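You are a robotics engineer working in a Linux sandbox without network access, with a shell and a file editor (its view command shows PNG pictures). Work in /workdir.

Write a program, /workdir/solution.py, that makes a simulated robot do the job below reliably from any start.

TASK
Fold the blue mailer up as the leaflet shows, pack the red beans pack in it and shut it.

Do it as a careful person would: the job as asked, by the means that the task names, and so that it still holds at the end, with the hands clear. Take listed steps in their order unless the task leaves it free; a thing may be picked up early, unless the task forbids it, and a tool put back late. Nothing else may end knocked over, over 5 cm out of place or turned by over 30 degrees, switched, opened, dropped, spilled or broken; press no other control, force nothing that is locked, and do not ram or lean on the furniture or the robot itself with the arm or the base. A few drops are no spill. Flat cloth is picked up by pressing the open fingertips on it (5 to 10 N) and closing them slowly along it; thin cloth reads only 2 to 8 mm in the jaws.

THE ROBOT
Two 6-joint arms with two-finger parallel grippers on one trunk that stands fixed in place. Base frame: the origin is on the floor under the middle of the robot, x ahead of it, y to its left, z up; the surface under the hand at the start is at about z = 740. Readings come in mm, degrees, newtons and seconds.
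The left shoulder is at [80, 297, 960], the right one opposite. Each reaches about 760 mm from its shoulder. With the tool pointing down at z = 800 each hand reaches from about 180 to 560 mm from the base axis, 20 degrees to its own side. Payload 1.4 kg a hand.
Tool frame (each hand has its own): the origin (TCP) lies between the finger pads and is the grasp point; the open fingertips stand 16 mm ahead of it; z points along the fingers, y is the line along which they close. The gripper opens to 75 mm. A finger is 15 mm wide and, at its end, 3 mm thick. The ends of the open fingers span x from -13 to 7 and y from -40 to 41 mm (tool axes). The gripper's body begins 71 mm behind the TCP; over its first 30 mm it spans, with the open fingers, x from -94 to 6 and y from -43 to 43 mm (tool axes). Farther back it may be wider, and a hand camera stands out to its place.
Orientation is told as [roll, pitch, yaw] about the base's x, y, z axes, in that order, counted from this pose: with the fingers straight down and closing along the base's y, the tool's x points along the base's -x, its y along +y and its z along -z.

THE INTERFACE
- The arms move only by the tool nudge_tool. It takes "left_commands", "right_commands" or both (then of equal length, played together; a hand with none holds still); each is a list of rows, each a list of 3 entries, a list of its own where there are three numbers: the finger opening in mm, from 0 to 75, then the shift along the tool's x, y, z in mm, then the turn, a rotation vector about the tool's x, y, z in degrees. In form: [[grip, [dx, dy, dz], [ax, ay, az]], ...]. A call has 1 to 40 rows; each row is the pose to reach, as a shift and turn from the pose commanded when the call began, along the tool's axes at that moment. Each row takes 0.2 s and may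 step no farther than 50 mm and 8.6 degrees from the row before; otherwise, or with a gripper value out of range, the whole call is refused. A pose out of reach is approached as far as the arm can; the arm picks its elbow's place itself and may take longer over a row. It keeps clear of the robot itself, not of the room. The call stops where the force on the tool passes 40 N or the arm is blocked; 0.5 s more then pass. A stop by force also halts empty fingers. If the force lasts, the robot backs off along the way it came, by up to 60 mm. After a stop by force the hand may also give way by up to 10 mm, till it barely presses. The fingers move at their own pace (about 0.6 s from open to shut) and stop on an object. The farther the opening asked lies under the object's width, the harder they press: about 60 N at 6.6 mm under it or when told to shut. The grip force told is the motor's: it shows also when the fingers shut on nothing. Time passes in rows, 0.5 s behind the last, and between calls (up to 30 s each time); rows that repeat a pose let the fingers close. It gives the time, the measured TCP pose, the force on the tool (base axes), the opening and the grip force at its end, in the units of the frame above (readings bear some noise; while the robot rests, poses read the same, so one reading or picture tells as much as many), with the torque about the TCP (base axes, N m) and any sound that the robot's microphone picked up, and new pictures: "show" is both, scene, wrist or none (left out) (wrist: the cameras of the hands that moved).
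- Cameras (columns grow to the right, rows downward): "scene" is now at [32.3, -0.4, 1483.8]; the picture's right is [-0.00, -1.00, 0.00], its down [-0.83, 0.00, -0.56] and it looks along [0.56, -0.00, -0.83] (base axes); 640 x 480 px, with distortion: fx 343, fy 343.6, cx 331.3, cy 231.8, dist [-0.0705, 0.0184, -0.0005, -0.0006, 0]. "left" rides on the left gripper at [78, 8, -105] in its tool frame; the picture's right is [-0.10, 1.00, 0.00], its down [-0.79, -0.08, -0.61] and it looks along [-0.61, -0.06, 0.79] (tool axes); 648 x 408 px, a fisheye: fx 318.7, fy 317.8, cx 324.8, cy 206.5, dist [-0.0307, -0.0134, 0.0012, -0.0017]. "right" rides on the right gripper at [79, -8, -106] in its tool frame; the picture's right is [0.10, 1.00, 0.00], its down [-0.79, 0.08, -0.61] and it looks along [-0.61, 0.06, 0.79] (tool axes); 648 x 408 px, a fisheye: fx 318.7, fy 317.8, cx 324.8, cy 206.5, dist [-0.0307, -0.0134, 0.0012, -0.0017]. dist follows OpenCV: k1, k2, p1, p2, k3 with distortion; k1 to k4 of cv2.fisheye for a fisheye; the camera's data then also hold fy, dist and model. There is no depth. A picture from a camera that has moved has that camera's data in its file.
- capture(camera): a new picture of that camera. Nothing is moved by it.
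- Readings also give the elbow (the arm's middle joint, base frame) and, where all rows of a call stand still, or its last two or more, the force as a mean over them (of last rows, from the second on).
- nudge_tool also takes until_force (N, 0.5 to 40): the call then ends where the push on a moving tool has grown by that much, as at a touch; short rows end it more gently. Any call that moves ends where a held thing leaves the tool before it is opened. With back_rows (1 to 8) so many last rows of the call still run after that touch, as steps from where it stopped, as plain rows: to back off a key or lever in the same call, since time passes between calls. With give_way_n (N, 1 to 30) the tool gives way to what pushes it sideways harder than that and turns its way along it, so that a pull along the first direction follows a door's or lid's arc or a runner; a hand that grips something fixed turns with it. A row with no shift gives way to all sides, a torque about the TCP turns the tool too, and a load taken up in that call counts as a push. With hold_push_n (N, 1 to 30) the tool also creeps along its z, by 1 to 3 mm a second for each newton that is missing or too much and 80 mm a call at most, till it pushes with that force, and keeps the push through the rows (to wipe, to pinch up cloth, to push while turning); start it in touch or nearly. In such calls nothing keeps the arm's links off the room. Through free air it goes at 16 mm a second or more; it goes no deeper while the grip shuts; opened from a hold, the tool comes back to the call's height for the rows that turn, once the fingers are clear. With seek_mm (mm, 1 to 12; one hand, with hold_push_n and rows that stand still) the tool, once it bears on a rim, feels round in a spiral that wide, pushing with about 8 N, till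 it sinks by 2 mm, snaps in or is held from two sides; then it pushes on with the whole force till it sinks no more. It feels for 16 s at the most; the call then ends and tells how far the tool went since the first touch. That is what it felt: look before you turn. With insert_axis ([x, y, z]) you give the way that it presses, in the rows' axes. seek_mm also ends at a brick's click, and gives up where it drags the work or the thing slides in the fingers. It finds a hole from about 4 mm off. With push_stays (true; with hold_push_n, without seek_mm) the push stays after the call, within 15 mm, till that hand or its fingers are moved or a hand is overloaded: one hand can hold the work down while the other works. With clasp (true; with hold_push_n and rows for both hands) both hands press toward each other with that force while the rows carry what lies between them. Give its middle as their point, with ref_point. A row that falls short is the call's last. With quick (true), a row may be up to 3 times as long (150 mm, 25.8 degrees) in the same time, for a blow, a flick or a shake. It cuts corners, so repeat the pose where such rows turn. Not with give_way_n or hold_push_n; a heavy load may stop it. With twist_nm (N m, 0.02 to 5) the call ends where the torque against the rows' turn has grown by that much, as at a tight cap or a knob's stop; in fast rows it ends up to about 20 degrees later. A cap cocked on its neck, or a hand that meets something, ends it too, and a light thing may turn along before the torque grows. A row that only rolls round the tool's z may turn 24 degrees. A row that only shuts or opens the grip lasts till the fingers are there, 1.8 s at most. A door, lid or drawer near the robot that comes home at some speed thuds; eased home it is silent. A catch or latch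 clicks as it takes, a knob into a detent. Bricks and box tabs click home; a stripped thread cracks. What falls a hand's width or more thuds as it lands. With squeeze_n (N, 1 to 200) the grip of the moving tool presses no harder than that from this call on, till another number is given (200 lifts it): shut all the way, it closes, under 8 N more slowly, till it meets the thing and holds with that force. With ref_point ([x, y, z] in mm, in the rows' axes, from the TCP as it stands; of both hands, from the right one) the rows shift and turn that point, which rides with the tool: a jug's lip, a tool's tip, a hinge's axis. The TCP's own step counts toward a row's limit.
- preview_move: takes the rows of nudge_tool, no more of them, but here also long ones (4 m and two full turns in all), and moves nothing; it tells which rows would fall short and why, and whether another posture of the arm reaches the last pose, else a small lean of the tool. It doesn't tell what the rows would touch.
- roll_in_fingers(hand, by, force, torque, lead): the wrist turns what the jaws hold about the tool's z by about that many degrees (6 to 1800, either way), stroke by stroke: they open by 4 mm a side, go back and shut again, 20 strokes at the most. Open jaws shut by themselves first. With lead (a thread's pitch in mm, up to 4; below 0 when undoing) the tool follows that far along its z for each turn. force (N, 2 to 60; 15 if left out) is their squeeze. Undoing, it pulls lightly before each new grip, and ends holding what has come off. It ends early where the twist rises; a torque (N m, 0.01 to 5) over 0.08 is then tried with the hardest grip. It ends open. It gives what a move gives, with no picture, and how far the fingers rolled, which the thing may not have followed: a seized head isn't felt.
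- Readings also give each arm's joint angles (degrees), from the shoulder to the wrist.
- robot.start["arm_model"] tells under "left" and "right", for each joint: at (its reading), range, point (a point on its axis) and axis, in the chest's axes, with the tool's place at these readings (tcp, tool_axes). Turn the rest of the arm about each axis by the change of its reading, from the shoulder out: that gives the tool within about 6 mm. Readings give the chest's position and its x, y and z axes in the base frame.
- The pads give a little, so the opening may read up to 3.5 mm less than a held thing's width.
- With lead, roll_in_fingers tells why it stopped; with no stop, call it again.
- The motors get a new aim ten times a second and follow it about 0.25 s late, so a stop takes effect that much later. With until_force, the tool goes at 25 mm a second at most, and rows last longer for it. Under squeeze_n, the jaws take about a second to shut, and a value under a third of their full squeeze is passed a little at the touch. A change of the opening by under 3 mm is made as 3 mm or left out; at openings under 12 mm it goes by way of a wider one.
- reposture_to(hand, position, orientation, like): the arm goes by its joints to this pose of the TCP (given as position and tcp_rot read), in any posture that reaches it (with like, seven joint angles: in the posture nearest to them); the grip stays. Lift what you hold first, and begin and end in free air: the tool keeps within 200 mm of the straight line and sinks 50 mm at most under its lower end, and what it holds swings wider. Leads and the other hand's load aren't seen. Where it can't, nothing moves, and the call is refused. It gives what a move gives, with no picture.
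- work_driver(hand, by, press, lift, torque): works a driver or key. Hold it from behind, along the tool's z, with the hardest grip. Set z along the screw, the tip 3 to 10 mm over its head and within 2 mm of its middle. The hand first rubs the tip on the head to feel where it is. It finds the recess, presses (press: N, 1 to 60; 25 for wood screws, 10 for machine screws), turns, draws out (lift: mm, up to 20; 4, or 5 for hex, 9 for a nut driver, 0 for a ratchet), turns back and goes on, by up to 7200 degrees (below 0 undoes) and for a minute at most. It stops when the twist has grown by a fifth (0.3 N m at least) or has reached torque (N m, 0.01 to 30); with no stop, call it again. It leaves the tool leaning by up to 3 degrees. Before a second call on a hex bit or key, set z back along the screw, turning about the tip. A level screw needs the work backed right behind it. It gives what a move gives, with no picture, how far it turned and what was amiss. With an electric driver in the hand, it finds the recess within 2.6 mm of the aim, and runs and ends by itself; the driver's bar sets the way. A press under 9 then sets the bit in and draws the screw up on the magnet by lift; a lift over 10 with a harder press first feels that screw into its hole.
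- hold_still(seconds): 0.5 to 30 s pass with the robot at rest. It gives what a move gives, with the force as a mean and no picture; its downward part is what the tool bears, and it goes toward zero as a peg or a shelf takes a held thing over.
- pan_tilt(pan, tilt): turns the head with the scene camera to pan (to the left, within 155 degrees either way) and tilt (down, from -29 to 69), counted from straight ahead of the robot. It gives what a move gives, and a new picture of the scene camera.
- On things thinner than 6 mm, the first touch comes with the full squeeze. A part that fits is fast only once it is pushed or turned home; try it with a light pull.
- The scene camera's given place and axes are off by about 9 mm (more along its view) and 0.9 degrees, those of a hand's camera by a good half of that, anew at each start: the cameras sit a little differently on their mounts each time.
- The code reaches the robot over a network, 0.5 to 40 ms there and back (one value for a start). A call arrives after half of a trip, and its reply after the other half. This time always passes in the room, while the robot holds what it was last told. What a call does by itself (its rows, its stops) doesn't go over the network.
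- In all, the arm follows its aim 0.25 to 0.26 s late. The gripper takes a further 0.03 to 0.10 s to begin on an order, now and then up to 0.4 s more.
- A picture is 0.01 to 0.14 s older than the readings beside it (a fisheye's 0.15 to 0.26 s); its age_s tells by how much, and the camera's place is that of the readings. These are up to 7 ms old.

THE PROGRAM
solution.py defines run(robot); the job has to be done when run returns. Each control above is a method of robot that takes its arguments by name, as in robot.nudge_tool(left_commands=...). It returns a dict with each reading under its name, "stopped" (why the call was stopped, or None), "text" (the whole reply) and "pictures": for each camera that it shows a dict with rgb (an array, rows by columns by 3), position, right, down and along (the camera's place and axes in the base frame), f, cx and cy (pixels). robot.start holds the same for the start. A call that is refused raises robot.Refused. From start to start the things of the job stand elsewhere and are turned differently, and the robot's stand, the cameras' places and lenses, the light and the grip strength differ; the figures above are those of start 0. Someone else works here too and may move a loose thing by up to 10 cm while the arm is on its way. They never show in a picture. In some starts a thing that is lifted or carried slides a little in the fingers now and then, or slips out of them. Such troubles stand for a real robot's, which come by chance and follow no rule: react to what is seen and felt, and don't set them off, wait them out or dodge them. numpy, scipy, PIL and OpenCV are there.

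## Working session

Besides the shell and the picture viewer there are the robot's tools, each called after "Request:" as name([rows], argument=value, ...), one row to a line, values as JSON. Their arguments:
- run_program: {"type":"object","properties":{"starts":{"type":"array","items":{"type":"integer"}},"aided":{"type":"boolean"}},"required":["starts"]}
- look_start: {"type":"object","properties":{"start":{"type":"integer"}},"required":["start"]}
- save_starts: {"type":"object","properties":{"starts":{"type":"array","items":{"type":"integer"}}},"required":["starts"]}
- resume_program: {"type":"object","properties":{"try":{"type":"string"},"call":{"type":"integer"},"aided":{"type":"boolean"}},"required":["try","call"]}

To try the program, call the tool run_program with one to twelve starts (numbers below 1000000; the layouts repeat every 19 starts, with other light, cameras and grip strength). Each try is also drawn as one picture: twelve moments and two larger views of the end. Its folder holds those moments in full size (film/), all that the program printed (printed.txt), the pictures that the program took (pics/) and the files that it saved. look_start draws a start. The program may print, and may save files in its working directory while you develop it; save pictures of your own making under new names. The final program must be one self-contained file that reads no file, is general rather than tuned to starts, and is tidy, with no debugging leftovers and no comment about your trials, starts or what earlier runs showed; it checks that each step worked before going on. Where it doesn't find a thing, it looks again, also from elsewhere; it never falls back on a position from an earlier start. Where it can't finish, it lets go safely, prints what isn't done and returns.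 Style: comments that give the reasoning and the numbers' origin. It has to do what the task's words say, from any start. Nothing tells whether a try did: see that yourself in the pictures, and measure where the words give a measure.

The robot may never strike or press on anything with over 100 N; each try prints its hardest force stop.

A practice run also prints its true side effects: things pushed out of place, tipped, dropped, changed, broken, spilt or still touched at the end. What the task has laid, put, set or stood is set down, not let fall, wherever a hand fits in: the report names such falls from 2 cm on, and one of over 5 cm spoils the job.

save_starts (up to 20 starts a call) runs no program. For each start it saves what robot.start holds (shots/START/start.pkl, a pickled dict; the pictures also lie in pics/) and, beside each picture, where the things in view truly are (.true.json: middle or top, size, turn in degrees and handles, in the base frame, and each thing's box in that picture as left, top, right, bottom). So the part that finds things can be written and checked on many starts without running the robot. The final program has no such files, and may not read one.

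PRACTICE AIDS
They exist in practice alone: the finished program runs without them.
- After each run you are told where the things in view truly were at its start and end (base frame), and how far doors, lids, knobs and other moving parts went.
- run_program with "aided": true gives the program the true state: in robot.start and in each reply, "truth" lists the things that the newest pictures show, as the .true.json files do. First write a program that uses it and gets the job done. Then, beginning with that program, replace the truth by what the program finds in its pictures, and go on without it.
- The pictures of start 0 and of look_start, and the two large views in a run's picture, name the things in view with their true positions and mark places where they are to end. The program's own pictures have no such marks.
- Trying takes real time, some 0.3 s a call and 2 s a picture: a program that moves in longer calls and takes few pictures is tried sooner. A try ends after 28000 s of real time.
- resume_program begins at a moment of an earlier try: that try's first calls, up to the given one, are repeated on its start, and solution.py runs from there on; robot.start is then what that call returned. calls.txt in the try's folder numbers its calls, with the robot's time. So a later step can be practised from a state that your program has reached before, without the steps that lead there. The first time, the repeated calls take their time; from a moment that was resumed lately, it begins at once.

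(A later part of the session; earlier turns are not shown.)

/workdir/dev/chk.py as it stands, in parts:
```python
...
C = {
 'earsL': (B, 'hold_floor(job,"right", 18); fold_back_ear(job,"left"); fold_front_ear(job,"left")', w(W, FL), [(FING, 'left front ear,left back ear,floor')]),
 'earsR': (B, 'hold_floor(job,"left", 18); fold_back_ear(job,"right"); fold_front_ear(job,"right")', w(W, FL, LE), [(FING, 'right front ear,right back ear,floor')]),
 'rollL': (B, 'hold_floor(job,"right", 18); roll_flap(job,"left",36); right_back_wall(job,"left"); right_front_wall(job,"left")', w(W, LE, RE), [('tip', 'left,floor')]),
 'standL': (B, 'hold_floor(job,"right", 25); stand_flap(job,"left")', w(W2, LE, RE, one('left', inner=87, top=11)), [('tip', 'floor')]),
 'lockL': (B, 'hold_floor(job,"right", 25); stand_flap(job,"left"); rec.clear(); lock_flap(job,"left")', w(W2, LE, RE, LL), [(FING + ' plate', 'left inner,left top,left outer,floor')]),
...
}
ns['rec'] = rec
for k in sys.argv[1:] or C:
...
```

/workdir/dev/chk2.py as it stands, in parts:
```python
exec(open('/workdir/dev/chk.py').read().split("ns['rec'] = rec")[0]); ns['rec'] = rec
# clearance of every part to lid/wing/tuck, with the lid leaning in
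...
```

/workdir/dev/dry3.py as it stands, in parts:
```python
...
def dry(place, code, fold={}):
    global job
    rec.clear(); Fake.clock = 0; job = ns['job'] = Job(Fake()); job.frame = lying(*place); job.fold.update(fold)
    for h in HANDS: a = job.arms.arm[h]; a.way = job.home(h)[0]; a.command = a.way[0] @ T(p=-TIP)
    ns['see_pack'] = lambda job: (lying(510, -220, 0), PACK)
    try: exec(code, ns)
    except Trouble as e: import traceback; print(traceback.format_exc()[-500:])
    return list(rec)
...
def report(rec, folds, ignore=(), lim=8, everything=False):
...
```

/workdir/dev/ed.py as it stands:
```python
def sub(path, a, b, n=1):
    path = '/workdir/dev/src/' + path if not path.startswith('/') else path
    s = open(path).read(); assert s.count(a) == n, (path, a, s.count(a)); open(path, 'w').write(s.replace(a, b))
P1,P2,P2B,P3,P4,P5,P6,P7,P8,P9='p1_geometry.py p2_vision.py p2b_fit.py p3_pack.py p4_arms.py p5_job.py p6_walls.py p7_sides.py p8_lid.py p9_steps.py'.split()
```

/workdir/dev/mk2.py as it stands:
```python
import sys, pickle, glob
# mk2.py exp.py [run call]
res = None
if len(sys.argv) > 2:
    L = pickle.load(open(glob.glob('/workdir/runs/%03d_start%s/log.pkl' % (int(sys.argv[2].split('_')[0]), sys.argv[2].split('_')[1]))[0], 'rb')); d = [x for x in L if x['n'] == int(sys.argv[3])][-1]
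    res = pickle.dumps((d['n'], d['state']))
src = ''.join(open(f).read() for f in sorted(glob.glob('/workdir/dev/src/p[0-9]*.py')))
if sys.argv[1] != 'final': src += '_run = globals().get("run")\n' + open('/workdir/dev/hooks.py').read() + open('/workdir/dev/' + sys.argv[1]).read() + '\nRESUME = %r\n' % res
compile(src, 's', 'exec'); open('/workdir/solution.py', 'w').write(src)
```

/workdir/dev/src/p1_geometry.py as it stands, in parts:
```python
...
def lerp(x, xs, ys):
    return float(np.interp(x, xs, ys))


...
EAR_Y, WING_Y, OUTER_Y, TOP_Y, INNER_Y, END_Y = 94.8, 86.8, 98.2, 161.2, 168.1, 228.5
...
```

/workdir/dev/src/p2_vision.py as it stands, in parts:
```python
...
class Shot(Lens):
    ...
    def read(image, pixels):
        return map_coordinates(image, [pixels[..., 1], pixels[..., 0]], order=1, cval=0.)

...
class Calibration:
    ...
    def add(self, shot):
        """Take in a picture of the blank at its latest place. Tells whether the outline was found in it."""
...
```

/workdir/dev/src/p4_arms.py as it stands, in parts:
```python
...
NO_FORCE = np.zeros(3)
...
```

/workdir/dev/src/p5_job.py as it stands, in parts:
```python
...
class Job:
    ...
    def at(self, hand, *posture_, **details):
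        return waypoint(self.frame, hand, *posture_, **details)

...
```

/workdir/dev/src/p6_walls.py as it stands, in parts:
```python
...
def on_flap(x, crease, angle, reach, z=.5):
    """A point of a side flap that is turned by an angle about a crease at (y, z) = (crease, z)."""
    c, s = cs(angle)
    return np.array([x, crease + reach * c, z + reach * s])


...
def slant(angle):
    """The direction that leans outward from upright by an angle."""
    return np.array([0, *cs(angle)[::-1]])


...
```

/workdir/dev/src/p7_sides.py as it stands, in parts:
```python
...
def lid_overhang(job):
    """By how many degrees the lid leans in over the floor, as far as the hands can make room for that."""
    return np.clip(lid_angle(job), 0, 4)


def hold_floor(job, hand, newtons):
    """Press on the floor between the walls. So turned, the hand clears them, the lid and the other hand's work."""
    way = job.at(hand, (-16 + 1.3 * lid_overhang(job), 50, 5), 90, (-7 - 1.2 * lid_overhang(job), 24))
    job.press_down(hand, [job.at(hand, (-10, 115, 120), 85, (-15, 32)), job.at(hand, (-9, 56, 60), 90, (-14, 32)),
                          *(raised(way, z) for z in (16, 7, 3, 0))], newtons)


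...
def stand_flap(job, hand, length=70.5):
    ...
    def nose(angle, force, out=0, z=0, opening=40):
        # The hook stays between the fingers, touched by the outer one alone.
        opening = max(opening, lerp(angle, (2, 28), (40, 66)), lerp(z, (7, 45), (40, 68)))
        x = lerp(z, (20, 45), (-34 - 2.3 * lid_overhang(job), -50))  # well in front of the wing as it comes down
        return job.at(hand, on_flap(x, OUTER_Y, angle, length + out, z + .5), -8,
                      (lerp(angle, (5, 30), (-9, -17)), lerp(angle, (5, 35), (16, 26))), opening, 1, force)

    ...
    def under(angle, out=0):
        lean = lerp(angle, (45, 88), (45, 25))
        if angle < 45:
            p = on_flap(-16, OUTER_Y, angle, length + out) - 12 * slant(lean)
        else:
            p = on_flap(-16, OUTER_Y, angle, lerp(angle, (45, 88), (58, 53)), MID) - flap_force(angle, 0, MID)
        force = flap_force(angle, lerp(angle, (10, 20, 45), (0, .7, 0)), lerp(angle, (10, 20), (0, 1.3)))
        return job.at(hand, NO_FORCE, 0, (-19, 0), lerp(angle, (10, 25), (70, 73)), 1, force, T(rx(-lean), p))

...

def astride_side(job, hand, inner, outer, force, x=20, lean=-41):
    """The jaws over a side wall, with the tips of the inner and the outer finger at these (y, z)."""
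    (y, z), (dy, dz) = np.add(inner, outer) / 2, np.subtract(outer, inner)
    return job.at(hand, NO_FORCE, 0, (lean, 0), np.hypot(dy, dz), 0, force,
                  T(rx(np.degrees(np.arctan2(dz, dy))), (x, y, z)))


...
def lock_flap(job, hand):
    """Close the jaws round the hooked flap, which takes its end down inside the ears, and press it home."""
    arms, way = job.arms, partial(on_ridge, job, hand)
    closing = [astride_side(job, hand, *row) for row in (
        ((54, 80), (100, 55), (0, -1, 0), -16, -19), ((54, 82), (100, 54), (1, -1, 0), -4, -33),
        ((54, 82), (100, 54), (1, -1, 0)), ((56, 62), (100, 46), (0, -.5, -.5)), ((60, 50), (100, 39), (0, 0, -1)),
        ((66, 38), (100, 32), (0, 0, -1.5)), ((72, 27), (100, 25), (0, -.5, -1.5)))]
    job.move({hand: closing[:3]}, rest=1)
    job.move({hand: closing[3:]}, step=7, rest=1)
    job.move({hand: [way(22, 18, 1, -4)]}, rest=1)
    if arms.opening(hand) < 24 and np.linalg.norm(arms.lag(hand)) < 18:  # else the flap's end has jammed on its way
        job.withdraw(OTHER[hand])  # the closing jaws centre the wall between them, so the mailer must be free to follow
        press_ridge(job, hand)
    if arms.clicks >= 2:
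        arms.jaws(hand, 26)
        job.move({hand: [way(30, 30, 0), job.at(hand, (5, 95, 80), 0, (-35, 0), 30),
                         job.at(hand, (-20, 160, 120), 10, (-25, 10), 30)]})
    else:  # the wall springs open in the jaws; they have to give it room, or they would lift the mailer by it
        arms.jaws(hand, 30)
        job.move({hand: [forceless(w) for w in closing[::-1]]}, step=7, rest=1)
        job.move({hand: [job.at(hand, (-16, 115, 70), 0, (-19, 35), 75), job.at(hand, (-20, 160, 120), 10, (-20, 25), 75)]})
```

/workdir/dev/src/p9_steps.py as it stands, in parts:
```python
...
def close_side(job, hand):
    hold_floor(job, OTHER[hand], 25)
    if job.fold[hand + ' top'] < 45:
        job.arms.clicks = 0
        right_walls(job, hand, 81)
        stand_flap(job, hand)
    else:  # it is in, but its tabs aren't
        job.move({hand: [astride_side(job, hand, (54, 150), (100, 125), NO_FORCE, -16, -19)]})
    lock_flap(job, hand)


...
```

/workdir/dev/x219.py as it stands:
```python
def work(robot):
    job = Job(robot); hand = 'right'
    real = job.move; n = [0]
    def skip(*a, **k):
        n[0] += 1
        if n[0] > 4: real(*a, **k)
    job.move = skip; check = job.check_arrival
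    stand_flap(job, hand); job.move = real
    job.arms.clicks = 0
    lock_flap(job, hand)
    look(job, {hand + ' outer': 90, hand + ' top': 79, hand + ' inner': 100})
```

```bash
cd /workdir/dev && export OMP_NUM_THREADS=1 && cat > e2.py <<'E'
from ed import *
sub(P7, '''def hold_floor(job, hand, newtons):''', '''def before_lid(job):
    """The x at which a hand that leans back by 19 degrees passes the edges of the wing and the tuck flap."""
    return -22 - 2.5 * lid_overhang(job)


def hold_floor(job, hand, newtons):''')
sub(P7, '''        lean = lerp(angle, (45, 88), (45, 25))
        if angle < 45:
            p = on_flap(-16, OUTER_Y, angle, length + out) - 12 * slant(lean)
        else:
            p = on_flap(-16, OUTER_Y, angle,''', '''        x, lean = before_lid(job), lerp(angle, (45, 88), (45, 25))
        if angle < 45:
            p = on_flap(x, OUTER_Y, angle, length + out) - 12 * slant(lean)
        else:
            p = on_flap(x, OUTER_Y, angle,''')
sub(P7, '''def astride_side(job, hand, inner, outer, force, x=20, lean=-41):
    """The jaws over a side wall, with the tips of the inner and the outer finger at these (y, z)."""
    (y, z), (dy, dz) = np.add(inner, outer) / 2, np.subtract(outer, inner)
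''', '''def astride_side(job, hand, inner, outer, force, share=1.):
    """The jaws over a side wall, with the tips of the inner and the outer finger at these (y, z). With share from 0
    to 1 the hand swings from its place before the lid to where it presses the ridge."""
    (y, z), (dy, dz) = np.add(inner, outer) / 2, np.subtract(outer, inner)
    x, lean = lerp(share, (0, 1), (before_lid(job), 20)), lerp(share, (0, .3, 1), (-19, -33, -41))
''')
sub(P7, '''((54, 80), (100, 55), (0, -1, 0), -16, -19), ((54, 82), (100, 54), (1, -1, 0), -4, -33),''', '''((54, 80), (100, 55), (0, -1, 0), 0), ((54, 82), (100, 54), (1, -1, 0), .3),''')
sub(P7, '''job.at(hand, (-16, 115, 70), 0, (-19, 35), 75), job.at''', '''job.at(hand, (before_lid(job), 115, 70), 0, (-19, 35), 75),
                         job.at''')
sub(P9, '''(100, 125), NO_FORCE, -16, -19)''', '''(100, 125), NO_FORCE, 0)''')
E
PYTHONPATH=. python3 e2.py && cat > chk3.py <<'E'
exec(open('/workdir/dev/chk.py').read().split("ns['rec'] = rec")[0]); ns['rec'] = rec
for k in sys.argv[1:]:
  for lid in (2, 6):
    for pl in ((371, 40, -5), (371, 70, 5), (387, 55, 0)):
        _, code, folds, ig = C[k]; folds=[{**folds[-1], 'back':88, 'lid':lid}]
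        print('--', k, lid, pl); report([r for r in dry(pl, code, dict(back=88, lid=lid, tuck=0)) if not r[0].startswith(('press', 'with'))], folds if pl[0] > 380 else [], ig, 3)
E
python3 chk3.py standR standL lockR | grep -v "^--.*xx" | cut -c1-200
```

```text
-- standR 2 (371, 40, -5)
-- standR 2 (371, 70, 5)
-- standR 2 (387, 55, 0)
stand_flap:136 r n16  base/right wing 0@15
stand_flap:138 r n4  fing/right inner -1@2 base/right inner 2@2
stand_flap:139 r n3  tip/right inner -1@0 tip/right top -1@0
stand_flap:140 r n10  tip/right inner -3@7 base/right wing -2@2 tip/right top -1@0 plate/right wing 0@2 tip/right front ear 2@7 fing/right inner 3@9
stand_flap:143 r n3  base/right wing -3@2 tip/right inner -2@0 plate/right wing 2@2
stand_flap:146 r n13  tip/right inner -4@6 fing/right inner -3@8 base/right wing -1@0 tip/right top 1@4 tip/right outer 1@4 tip/right front ear 2@12
-- standR 6 (371, 40, -5)
stand_flap:146 r n13 beam15@3
-- standR 6 (371, 70, 5)
-- standR 6 (387, 55, 0)
stand_flap:136 r n16  base/right wing 1@15
stand_flap:138 r n4  fing/right inner -1@2 base/right inner 2@2
stand_flap:139 r n3  tip/right inner -1@0 tip/right top -1@0
stand_flap:140 r n10  tip/right inner -3@7 tip/right top -1@0 tip/right front ear 2@7 base/right wing 3@2
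stand_flap:143 r n3  tip/right inner -2@0 base/right wing 2@2 tip/right front ear 3@0
stand_flap:146 r n13  tip/right inner -4@6 fing/right inner -3@8 tip/right top 1@4 tip/right outer 1@4
-- standL 2 (371, 40, -5)
-- standL 2 (371, 70, 5)
-- standL 2 (387, 55, 0)
stand_flap:136 l n17  base/left wing 0@16
stand_flap:138 l n4  fing/left inner -1@2 base/left inner 2@2
stand_flap:139 l n3  tip/left inner -1@0 tip/left top -1@0
stand_flap:140 l n10  tip/left inner -3@7 base/left wing -2@2 tip/left top -1@0 plate/left wing 0@2 tip/left front ear 2@7 fing/left inner 3@9
stand_flap:143 l n3  tip/left inner -2@0 base/left wing -2@2 plate/left wing 2@2 tip/left front ear 3@0
stand_flap:146 l n13  tip/left inner -4@6 fing/left inner -4@8 base/left wing 0@0 tip/left outer 0@4 tip/left top 1@4 tip/left front ear 3@12
-- standL 6 (371, 40, -5)
-- standL 6 (371, 70, 5)
stand_flap:146 l n13 beam15@3
-- standL 6 (387, 55, 0)
stand_flap:136 l n17  base/left wing 1@16
stand_flap:138 l n4  fing/left inner -1@2 base/left inner 2@2
stand_flap:139 l n3  tip/left inner -1@0 tip/left top -1@0
stand_flap:140 l n10  tip/left inner -3@7 tip/left top -1@0 tip/left front ear 2@7 base/left wing 3@2
stand_flap:143 l n3  tip/left inner -2@0 base/left wing 2@2
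stand_flap:146 l n13  tip/left inner -4@6 fing/left inner -4@8 tip/left top 1@4 tip/left outer 1@4 tip/left front ear 3@12
-- lockR 2 (371, 40, -5)
-- lockR 2 (371, 70, 5)
-- lockR 2 (387, 55, 0)
lock_flap:191 r n6  tip/right front ear 0@3 tip/right back ear 1@5
lock_flap:192 r n9  tip/right back ear 1@1
lock_flap:193 r n1  base/right front ear 2@0 fing/right back ear 2@0 fing/right front ear 2@0 tip/right back ear 2@0 tip/right front ear 2@0
-- lockR 6 (371, 40, -5)
-- lockR 6 (371, 70, 5)
-- lockR 6 (387, 55, 0)
lock_flap:191 r n6  tip/right front ear 0@3 tip/right back ear 1@5
lock_flap:192 r n9  base/tuck -3@1 base/lid -3@3 base/right wing -2@3 tip/right back ear 1@1 plate/tuck 3@1
lock_flap:193 r n1  base/lid 0@0 base/right wing 0@0 base/right front ear 2@0 fing/right back ear 2@0 fing/right front ear 2@0 tip/right back ear 2@0
lock_flap:198 r n1  base/lid 0@0 base/right wing 0@0
lock_flap:199 r n6  base/lid -1@0 base/right wing -1@0 base/tuck -1@2
```

```bash
cd /workdir/dev && export OMP_NUM_THREADS=1 && cat > e3.py <<'E'
from ed import *
sub(P7, '(-34 - 2.3 * lid_overhang(job), -50)', '(-36 - 1.8 * lid_overhang(job), -50)')
E
PYTHONPATH=. python3 e3.py && python3 mk2.py x219.py 86_219 159 && echo ok; cat ed.py; cat src/p6_walls.py src/p8_lid.py
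```

```text
ok
def sub(path, a, b, n=1):
    path = '/workdir/dev/src/' + path if not path.startswith('/') else path
    s = open(path).read(); assert s.count(a) == n, (path, a, s.count(a)); open(path, 'w').write(s.replace(a, b))
P1,P2,P2B,P3,P4,P5,P6,P7,P8,P9='p1_geometry.py p2_vision.py p2b_fit.py p3_pack.py p4_arms.py p5_job.py p6_walls.py p7_sides.py p8_lid.py p9_steps.py'.split()
# --------------------------------------------------------------------------------------------- the front and back walls
# A crease first resists with about 2 N m a metre, breaks at 15 to 20 degrees and then springs back to about 0.6 of
# the angle that it was held at. So every fold that is to stand upright is first bent to about 150 degrees and held.

FRONT, BACK = -1, 1


def by_wall(side, angle, up, y, out):
    """A point by the front or back wall at an angle: up along it from its crease, and out from it."""
    c, s = cs(angle)
    return np.array([side * (WALL_X + up * c + out * s), y, MID + up * s - out * c])


def wall_force(side, angle, newtons):
    c, s = cs(angle)
    return newtons * np.array([-side * s, 0, c])


def on_flap(x, crease, angle, reach, z=.5):
    """A point of a side flap that is turned by an angle about a crease at (y, z) = (crease, z)."""
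    c, s = cs(angle)
    return np.array([x, crease + reach * c, z + reach * s])


def flap_force(angle, along, across):
    """A force on such a flap: along it toward the crease, and across it in the way that it turns."""
    c, s = cs(angle)
    return np.array([0, -along * c - across * s, across * c - along * s])


def slant(angle):
    """The direction that leans outward from upright by an angle."""
    return np.array([0, *cs(angle)[::-1]])


def pinch(job, hand, squeeze):
    """Shut the fingers on a panel, and make sure that it is between them."""
    width = job.arms.jaws(hand, 0, squeeze)
    if not 1 < width < CARD + 3:
        raise Trouble('the fingers missed the card')


def settle(job, hand, most):
    """Push harder or less till the fingertips are at their waypoint."""
    for _ in range(4):
        pose, opening, force = job.arms.way(hand)
        lag = job.arms.lag(hand) @ unit(force)
        if abs(lag) < 1.5:
            return
        job.move({hand: [(pose, opening, unit(force) * np.clip(np.linalg.norm(force) + .4 * lag, .3, most))]}, rest=1)


def follow(job, hand, ways, most=20):
    """Go from waypoint to waypoint, and aim beyond them by as much as the fingertips stay behind, up to a limit."""
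    beyond = np.zeros(3)
    for pose, opening, force in ways:
        for _ in range(3):
            job.move({hand: [(T(p=beyond) @ pose, opening, force)]}, step=20, rest=1)
            lag = job.arms.lag(hand) - beyond
            beyond += .7 * lag
            beyond /= max(np.linalg.norm(beyond) / most, 1)
            if np.linalg.norm(lag) < 4:
                break


def curl(job, hand):
    """Break the last crease of a flat side flap. One fingertip presses against the cut edge and takes it up by
    friction, while the other bears on the card by that crease; else the one 7 mm behind it may yield instead.
    The tips lean so that their lower corners lead, or they would ride over the edge."""
    def way(angle, tilt, force=NO_FORCE, out=0, z=.5):
        return job.at(hand, (0, END_Y + out, z), 8, (7, tilt), 56, 1, force, about_crease('+y', INNER_Y - 1, angle))

    holder = OTHER[hand]
    job.move({holder: job.hold(holder, (0, 85, 5), 0, (0, 30), newtons=25, above=70),
              hand: [way(0, 11, out=8, z=90), way(0, 11, out=8, z=30)]})
    job.move({hand: [way(0, 11, out=7, z=8), way(0, 11, (0, 0, -1), 6)]
              + [way(0, 11, force) for force in ((0, -1, -3), (0, -6, -5), (0, -8, -3))]}, step=8)
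    job.move({hand: [way(a, 2, flap_force(a, 8, -3)) for a in (0, 4, 8, 14, 20, 27, 34, 40)]}, step=8, rest=4)
    job.move({hand: [way(32, 5, flap_force(32, 5, -1)), way(22, 10, out=3), way(15, 15, out=12), way(5, 15, out=14, z=70)]})


def tilt_floor(job):
    """No finger gets under the front wall as it lies. So stand the end of the left flap up as a handle, and turn the
    floor up by it while the back wall is held down; the crease then keeps the front edge off the table."""
    def pusher(angle):
        lean = lerp(angle, (50, 90), (15, 0))
        p = on_flap(0, 164 + angle / 64, angle, 64.5, MID) - lerp(angle, (25, 90), (15, 26)) * slant(lean)
        return job.at('left', p, 0, (lerp(angle, (25, 90), (4, -18)), lean), lerp(angle, (60, 90), (40, 24)), 1,
                      flap_force(angle, lerp(angle, (25, 50, 90), (1.5, 2.5, 0)), lerp(angle, (25, 50), (0, 1.5))))

    def handle(angle, effort=1.):
        force = effort * min(angle / 15, 1) * tilted(angle)[:3, :3] @ (1, 0, 2)
        return job.at('left', (0, 164, 40), 0, (-18, 0), force=force, on=tilted(angle))

    job.move({'left': [job.at('left', (0, 240, z), 0, (4, 15), 40, 1) for z in (90, 30)],
              'right': job.hold('right', (72, 25, 5), 70, (10, 35), newtons=25, above=60)})
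    job.move({'left': [job.at('left', (0, 233, 7), 0, (4, 15), 40, 1), *map(pusher, range(20, 91, 7)),
                       opened(handle(0), 24)]})
    pinch(job, 'left', 35)
    job.move({'left': [handle(a) for a in (5, 10, 15, 22, 29, 35)]}, rest=3)
    job.move({'left': [handle(25, .5), handle(17, 0)]})
    job.arms.jaws('left', 50)
    job.move({'left': [raised(job.arms.way('left'), 45)]})


def on_front(job, floor, angle, opening=0, down=0, up=34, y=33, hand='left'):
    """A hand's fingers about the front wall, with the floor tilted by an angle."""
    panel = panel_frames({'floor': floor, 'front': angle})['front']
    return job.at(hand, NO_FORCE, 90, (0, 38), opening, force=(0, 0, -down),
                  on=panel @ T(ry(-90), (-WALL_X - up, y, MID)))


def fold_front(job):
    """Get a finger under the lifted front edge, raise it till the wall can be pinched, and fold it over while the
    floor is laid down again."""
    def under_edge(angle, along=0, across=0, out=0):
        (c, s), lean, length = cs(angle), lerp(angle, (10, 22, 65), (-1, -9, -25)), WALL_X + 116.7
        p = (WALL_X - (length + out) * c, 33, .5 + length * s) - lerp(angle, (15, 65), (15, 28)) * ry(lean)[:, 2]
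        return job.at('left', NO_FORCE, 90, (0, lerp(angle, (0, 55), (5, 38))), lerp(angle, (22, 51), (72, 40)), -1,
                      (along * c + across * s, 0, across * c - along * s), T(ry(lean), p))

    job.move({'left': [job.at('left', (-70, 150, 135), 45, (-5, 10), 72), raised(under_edge(10, out=10), 85),
                       under_edge(10, out=10)]})
    job.move({'left': [under_edge(a, lerp(a, (12, 22, 40, 65), (0, 3.5, 2, 0)), lerp(a, (15, 30), (0, 2)))
                       for a in (10, 16, 22, 30, 37, 44, 51, 58, 65)]})
    job.move({'left': [on_front(job, 65, 0)]}, squeeze_n=45)
    pinch(job, 'left', 45)
    job.move({'right': job.lift_off('right', 70) + job.home('right')})
    # It is drawn back meanwhile, so that the lid rises clear of whatever stands behind it.
    job.move({'left': [(T(p=(-15, 0, 0)) @ pose, 0, force) for pose, _, force in
                       (on_front(job, floor, angle, 0, min(angle / 10, 3)) for floor, angle in
                        ((62, 3), (58, 10), (50, 22), (40, 35), (30, 50), (20, 65), (12, 77), (7, 83), (4, 86),
                         (2, 88), (0, 90)))]})
    job.move({'left': [on_front(job, 0, angle, 0, 6) for angle in (100, 110, 120, 130)]})
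    job.move({'left': [on_front(job, 0, angle, 0, 6) for angle in (115, 100, 87, 75)]})


def back_pusher(job, angle, effort=1.):
    """The right hand behind the lid. It slides toward the wall as that goes over, or the lid's crease would yield."""
    p = by_wall(BACK, angle, lerp(angle, (95, 125, 145), (190, 126, 75)), 55, lerp(angle, (40, 90, 130), (20, 10, 4)))
    return job.at('right', p, 0, (lerp(angle, (60, 120), (-25, 0)), lerp(angle, (80, 130), (62, 45))),
                  force=wall_force(BACK, angle, effort * lerp(angle, (22, 35, 100, 130, 150), (0, 1.2, 1.2, 2, 4.2))))


def front_pusher(job, angle, effort=1.):
    return job.at('right', by_wall(FRONT, angle, 50, 45, lerp(angle, (60, 90, 150), (9, 4, 2.5))), 90,
                  (lerp(angle, (55, 90), (-6, -14)), 12),
                  force=wall_force(FRONT, angle, effort * lerp(angle, (65, 95, 135, 150), (0, 3, 3.5, 5.5))))


def behind_lid(job, angle):
    """The right hand goes under the lid, which stands off the table by this angle while the floor is held down."""
    def way(y, lean, z=0):
        p = by_wall(BACK, angle, lerp(angle, (22, 60), (180, 190)), y, lerp(angle, (10, 22), (17, 30))) + (0, 0, z)
        return job.at('right', p, 0, (lerp(angle, (60, 120), (-25, 0)), lean))

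    job.move({'right': [way(195, 50, lerp(angle, (22, 60), (70, 0))), way(115, 62), way(55, 62),
                        back_pusher(job, angle + 2)]})


def release_front(job):
    job.move({'left': [on_front(job, 0, 75)]})
    job.arms.jaws('left', 36)
    job.move({'left': [on_front(job, 0, 75, 36, up=90), job.at('left', (-30, 130, 100), 45, (0, 30), 10)]})


def hold_flap(job):
    job.move({'left': job.hold('left', (15, 152, 5), 0, (0, 30), newtons=25, above=70)})


def overbend_back(job):
    job.move({'right': [back_pusher(job, angle) for angle in (*range(25, 136, 10), 143, 150)
                        if angle > job.fold['back']]})
    settle(job, 'right', 9.5)
    job.arms.wait(11)  # the crease creeps for about so long
    job.move({'right': [back_pusher(job, angle, lerp(angle, (90, 150), (0, 1))) for angle in range(140, 69, -11)]
              + [job.at('right', (110, 170, 190), 0, (-20, 55)), job.at('right', (-20, 215, 170), 45, (-10, 25))]})


def overbend_front(job):
    job.move({'right': [job.at('right', (-85, 110, 120), 90, (-6, 12)), raised(front_pusher(job, 55), 45),
                        front_pusher(job, 55)]})
    job.move({'right': [front_pusher(job, angle) for angle in (68, 80, 92, 104, 116, 128, 138, 148)]})
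    settle(job, 'right', 10)
    job.arms.wait(11)
    job.move({'right': [front_pusher(job, angle, lerp(angle, (90, 150), (0, 1))) for angle in range(135, 69, -13)]
              + [raised(front_pusher(job, 70, 0), 45), job.at('right', (-70, 130, 130), 70, (-14, 12))]})


def shift(job, target):
    """Draw the mailer to a place by its front wall. The fingers stay above the pack, if that is in."""
    def way(opening=0, down=0, up=44):
        return on_front(job, job.fold['floor'], job.fold['front'], opening, down, up, 20, hand)

    hand = 'right' if place_of(job.frame)[2] > 12 else 'left'  # the other one would lean toward the robot's beam
    job.move({hand: [way(32, up=100), way(32)], OTHER[hand]: job.aside(OTHER[hand])})
    pinch(job, hand, 35)
    job.frame = target
    follow(job, hand, [way(down=1)] * 2, 12)
    job.move({hand: [way(down=1)]})
    job.arms.jaws(hand, 32)
    job.move({hand: [way(32, up=100)]})


# ------------------------------------------------------------------------------------------------------------- the lid

def lid_frames(lid, tuck=0):
    frames = panel_frames({'back': 90, 'lid': lid, 'tuck': tuck})
    return frames['lid'], frames['tuck']


def lid_angle(job):
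    """How far the lid leans in from upright."""
    return job.fold['back'] + job.fold['lid'] - 90


def on_lid(job, hand, lid, opening=0, out=0, down=0, lean=50):
    """The fingers about the lid, reaching in over its upper edge."""
    return job.at(hand, (WALL_X + MID, 44, 150) + out * slant(lean), 90, (0, lean), opening, 0, (0, 0, -down),
                  lid_frames(lid)[0] @ inv(lid_frames(0)[0]))


def hold_ridge(job, x=0):
    """The left hand presses on the left side wall, clear of the lid and its wing. The wall is only 10 mm thick, so
    the hand may slide off outside; it then tries farther in."""
    for y in (92, 89, 86):
        way = job.at('left', (x, y, 67), 0, (-15, 46))
        job.press_down('left', [job.at('left', (x, 170, 140), 10, (-15, 40)), raised(way, 35)] + [raised(way, 6)] * 3
                       + [way], 14)
        job.arms.wait(.5)
        if job.arms.lag('left')[2] < 15:
            return
        job.move({'left': [job.at('left', (x - 10, 120, 70), 0, (-15, 46))]})
    raise Trouble("the left hand doesn't find the side wall")


def open_lid(job):
    """Bend the lid back: with the pack in its jaws the hand is wider than the mailer."""
    def way(*details, **more):
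        return on_lid(job, 'right', *details, lean=72, **more)  # nearly level, or the wrist couldn't follow

    hold_floor(job, 'left', 22)
    job.move({'right': [way(lid_angle(job), 40, out) for out in (125, 0)]})
    pinch(job, 'right', 45)
    job.move({'right': [way(lid, down=2) for lid in (-10, -22, -34)]}, rest=5)
    job.move({'right': [way(-14)]})
    job.arms.jaws('right', 40)
    job.move({'right': [way(-14, 40, 125)]})


#            angle reach out  z   turn    lean   force
WING_PATH = [(-20, 38, 7, 112, -15, -2, 50, 0), (20, 38, 7, 112, -15, -12, 50, 4), (55, 40, 7, 114, -5, -27, 48, 2.6),
             (75, 42, 7, 116, 45, -33, 46, 2), (95, 42, 6, 118, 90, -24, 48, 1.8), (125, 40, 5, 118, 90, -21, 50, 1.8),
             (160, 40, 3, 118, 90, -23, 50, 1.8)]


def fold_wing(job, hand):
    """One hand holds the lid while the other takes a wing round and holds it bent."""
    def way(angle, effort=1.):
        reach, out, z, turn, *lean, newtons = path_at(WING_PATH, angle)
        p, inward = by_ear(BACK, angle, reach, out, z)
        return job.at(hand, p + (MID, WING_Y - EAR_Y, 0), turn, lean, force=effort * newtons * inward)

    holder = OTHER[hand]
    job.move({holder: [on_lid(job, holder, lid_angle(job), 40, out) for out in (110, 0)],
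              hand: [job.at(hand, (70, 215, 150), 0, (-2, 45))]})
    pinch(job, holder, 45)
    job.move({holder: [on_lid(job, holder, lid_angle(job), down=4), on_lid(job, holder, 3, down=8)]})
    job.move({hand: [way(a) for a in (-25, -5, 10, 25, 40, 55, 65, 75, 85, 95, 110, 125, 140, 152)]})
    job.arms.wait(5)
    job.move({hand: [way(135, .6), way(115, .3), way(95, 0), way(80, 0)]})
    job.move({holder: [on_lid(job, holder, 0)]})
    job.arms.jaws(holder, 40)
    job.move({holder: [on_lid(job, holder, 0, 40, 110), job.at(holder, (20, 200, 220), 60, (-10, 30), 40)],
              hand: [job.at(hand, (10, 180, 160), 70, (-10, 35)), job.at(hand, (20, 210, 200), 60, (-10, 30))]})


def fold_tuck(job):
    """Pinch the tuck flap and turn it down, taking the lid back a little so that the wrist can follow."""
    def way(lid, tuck, opening=0, down=0, up=27, y=30):
        return job.at('right', NO_FORCE, 90, (0, 48), opening, force=(0, 0, -down),
                      on=lid_frames(lid, tuck)[1] @ T(ry(90), (TUCK_X + up, y, MID)))

    lid, tuck = lid_angle(job), job.fold['tuck']
    hold_ridge(job)
    job.move({'right': [way(lid, tuck, 40, up=90, y=85), way(lid, tuck, 40)]})
    pinch(job, 'right', 50)
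    job.move({'right': [way(*angles, down=3) for angles in
                        ((0, 0), (0, 12), (0, 25), (0, 45), (-6, 65), (-14, 82), (-22, 97))]})
    job.arms.wait(8)
    job.move({'right': [way(-14, 82, down=3), way(-6, 65, down=1), way(0, 52)]})
    job.arms.jaws('right', 30)
    job.move({'right': [way(0, 52, 30, up=75, y=70)]})


def astride_lid(job, far, near, force=NO_FORCE):
    """The right hand's jaws with their tips at these points in the mailer's middle plane."""
    dx, _, dz = np.subtract(far, near)
    return job.at('right', NO_FORCE, 90, (0, lerp(far[0], (25, 60), (25, 45))), np.hypot(dx, dz), 0, force,
                  T(ry(np.degrees(np.arctan2(-dz, dx))), np.add(far, near) / 2))


def feel_lid(job):
    """With the right hand's fingertips on the lid and the tuck flap: the lid's angle, and how far from the crease
    between the two they bear on the flap and on the lid."""
    pose, width = inv(job.frame) @ job.arms.tips('right'), job.arms.opening('right')
    near, far = sorted(app(pose, [(0, k * width / 2, 0) for k in (-1, 1)]), key=lambda p: p[0])
    x, _, z = far - app(lid_frames(0)[0], (LID_X, 0, MID))
    lid = np.degrees(np.arctan2(-x, z))
    on_tuck = np.linalg.norm((near - app(lid_frames(lid)[0], (TUCK_X, 0, MID)))[::2])
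    return lid, np.clip(on_tuck, 22, 38), np.clip(TUCK_X - LID_X - np.hypot(x, z), 18, 32)


def lower_lid(job):
    """With one finger on the lid and one on the tuck flap, bend the flap past square and bring the lid down, so that
    the flap enters behind the front wall (it clears that from 105 degrees on)."""
    def corner(lid, tuck, on_tuck, on_top, push=0, behind=0, effort=1):
        top, flap = lid_frames(lid, tuck)
        force = effort * lerp(tuck, (55, 80), (0, 4)) * np.array([lerp(lid, (8, 18), (.3, 0)), 0, -1]) + push * top[:3, 2]
        return astride_lid(job, app(top, (TUCK_X - on_top, 0, -1 - behind)), app(flap, (TUCK_X + on_tuck, 0, -1)), force)

    start = max(lid_angle(job), 0)
    first = corner(lid_angle(job), job.fold['tuck'] - 8, 42, -32, behind=10, effort=0)
    hold_ridge(job, -30)
    job.move({'right': [job.at('right', (20, 120, 240), 85, (0, 40), 45), raised(first, 25), first]})
    follow(job, 'right', [corner(start + 4, 65, 42, -18, behind=10), corner(start + 7, 88, 40, 4, behind=10),
                          corner(start + 9, 108, 38, 20, behind=6), corner(start + 11, 117, 36, 25)], 12)
    push, (lid, *grip) = 1., feel_lid(job)
    for goal in (20, 28, 36, 47, 56, 63, 68):
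        for _ in range(3):
            if lid < goal - 4:
                job.move({'right': [corner(goal, 117, *grip, push)]}, step=20, rest=1)
                lid, *felt = feel_lid(job)
                push = np.clip(push + .2 * (goal - lid), -1, 6)  # a degree of lag takes about 0.3 N to make up
                grip = felt if goal <= 36 else grip  # later the mailer is free to slide, which would falsify it
        if goal == 36:
            job.withdraw('left')  # the wing is about to come down on it
            push = min(push, 1.5)
    if lid < 62:
        raise Trouble("the lid doesn't come down")


def shut_lid(job):
    """Bring the lid down, press it home and hold it till its crease has set."""
    def press(lid, newtons):
        far = app(lid_frames(lid)[0], (TUCK_X - 26, 0, -1))
        return astride_lid(job, far, far - 52 * ry(-lerp(lid, (68, 85), (18, 0)))[:, 0], (0, 0, -newtons))

    if lid_angle(job) < 62:
        lower_lid(job)
    else:  # the tuck flap is in already
        job.move({'right': [raised(press(68, 0), 50)]})
    job.move({'right': [press(68, 2)]}, rest=2)
    job.move({'right': [press(76, 3), press(84, 4), press(90, 5)]}, rest=1)
    job.move({'right': [press(91, 14)]}, rest=3)
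    job.arms.wait(10)
    job.move({'right': [press(91, 0), raised(press(90, 0), 60)]})
```

Request:
resume_program(try="086_start219", call=159, aided=true)

```text
start 219: the program ran to its end; ended at 519 s after 22 calls; force stops 0; side effects: none; picture: runs/090_start219/film.png
truly, at the start (base frame, mm): blue mailer middle [285.0, 150.0, 741.0], turned -83.0 degrees; red beans pack middle [431.0, -177.0, 758.0], turned 60.0 degrees; blue mailer inside top [289.0, 151.0, 743.0], turned -83.0 degrees; carrying knob middle [282.0, -441.0, 755.0], turned -90.0 degrees; cayenne shaker middle [372.0, -451.0, 774.0], turned -90.0 degrees; toothpick cup middle [302.0, -521.0, 774.0], turned -90.0 degrees; salt shaker middle [432.0, -521.0, 774.0], turned -90.0 degrees; blue mailer front wall middle [201.0, 140.0, 741.0], turned to 0.0 degrees (shut 90.0, open 0.0); blue mailer back wall middle [371.0, 160.0, 741.0], turned to -0.0 degrees (shut 90.0, open 0.0); blue mailer left outer wall middle [270.0, 279.0, 741.0], turned to -0.0 degrees (shut 90.0, open 0.0); blue mailer left front ear middle [188.0, 258.0, 741.0], turned to -0.0 degrees (shut 90.0, open 0.0); blue mailer left back ear middle [355.0, 278.0, 741.0], turned to 0.0 degrees (shut 90.0, open 0.0); blue mailer left wall top middle [266.0, 314.0, 741.0], turned to 0.0 degrees (shut 90.0, open 0.0); blue mailer right outer wall middle [301.0, 21.0, 741.0], turned to -0.0 degrees (shut 90.0, open 0.0); blue mailer right front ear middle [216.0, 22.0, 741.0], turned to -0.0 degrees (shut 90.0, open 0.0); blue mailer right back ear middle [383.0, 42.0, 741.0], turned to 0.0 degrees (shut 90.0, open 0.0)
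truly, at the end (base frame, mm): blue mailer middle [370.0, 52.0, 741.0], turned -89.0 degrees; red beans pack middle [505.0, -220.0, 758.0], turned 1.0 degrees; blue mailer inside top [374.0, 52.0, 743.0], turned -89.0 degrees; blue mailer right lid wing middle [423.0, -58.0, 857.0], turned to -0.1 degrees (shut 90.0, open 0.0); blue mailer left lid wing middle [421.0, 163.0, 857.0], turned to 0.0 degrees (shut 90.0, open 0.0); blue mailer right wall top middle [371.0, -43.0, 805.0], turned to 78.8 degrees (shut 90.0, open 0.0); blue mailer left wall top middle [369.0, 147.0, 805.0], turned to 78.9 degrees (shut 90.0, open 0.0); blue mailer right outer wall middle [372.0, -47.0, 773.0], turned to 89.7 degrees (shut 90.0, open 0.0); blue mailer right front ear middle [341.0, -44.0, 772.0], turned to 89.5 degrees (shut 90.0, open 0.0); blue mailer right inner wall middle [371.0, -40.0, 775.0], turned to 100.4 degrees (shut 90.0, open 0.0); blue mailer left outer wall middle [369.0, 150.0, 773.0], turned to 89.7 degrees (shut 90.0, open 0.0); blue mailer left front ear middle [339.0, 147.0, 772.0], turned to 89.5 degrees (shut 90.0, open 0.0); blue mailer left inner wall middle [369.0, 143.0, 775.0], turned to 100.3 degrees (shut 90.0, open 0.0); blue mailer right back ear middle [402.0, -43.0, 772.0], turned to 89.5 degrees (shut 90.0, open 0.0); blue mailer left back ear middle [400.0, 147.0, 772.0], turned to 89.5 degrees (shut 90.0, open 0.0); blue mailer tuck flap middle [418.0, 52.0, 937.0], turned to -1.3 degrees (shut 90.0, open 0.0)
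truly, parts that move: blue mailer front wall turns from 90 (shut) to 0 (open) degrees: 0 at the start, 0 to 89 on the way, 89 at the end; blue mailer back wall turns from 90 (shut) to 0 (open) degrees: -0 at the start, -0 to 88.9 on the way, 88.9 at the end; blue mailer left outer wall turns from 90 (shut) to 0 (open) degrees: -0 at the start, -0 to 89.7 on the way, 89.7 at the end; blue mailer left front ear turns from 90 (shut) to 0 (open) degrees: -0 at the start, -0 to 89.5 on the way, 89.5 at the end; blue mailer left back ear turns from 90 (shut) to 0 (open) degrees: 0 at the start, 0 to 89.5 on the way, 89.5 at the end; blue mailer left wall top turns from 90 (shut) to 0 (open) degrees: 0 at the start, 0 to 78.9 on the way, 78.9 at the end; blue mailer right outer wall turns from 90 (shut) to 0 (open) degrees: -0 at the start, -0 to 90.5 on the way, 89.7 at the end; blue mailer right front ear turns from 90 (shut) to 0 (open) degrees: -0 at the start, -0 to 90 on the way, 89.5 at the end
real 67
```

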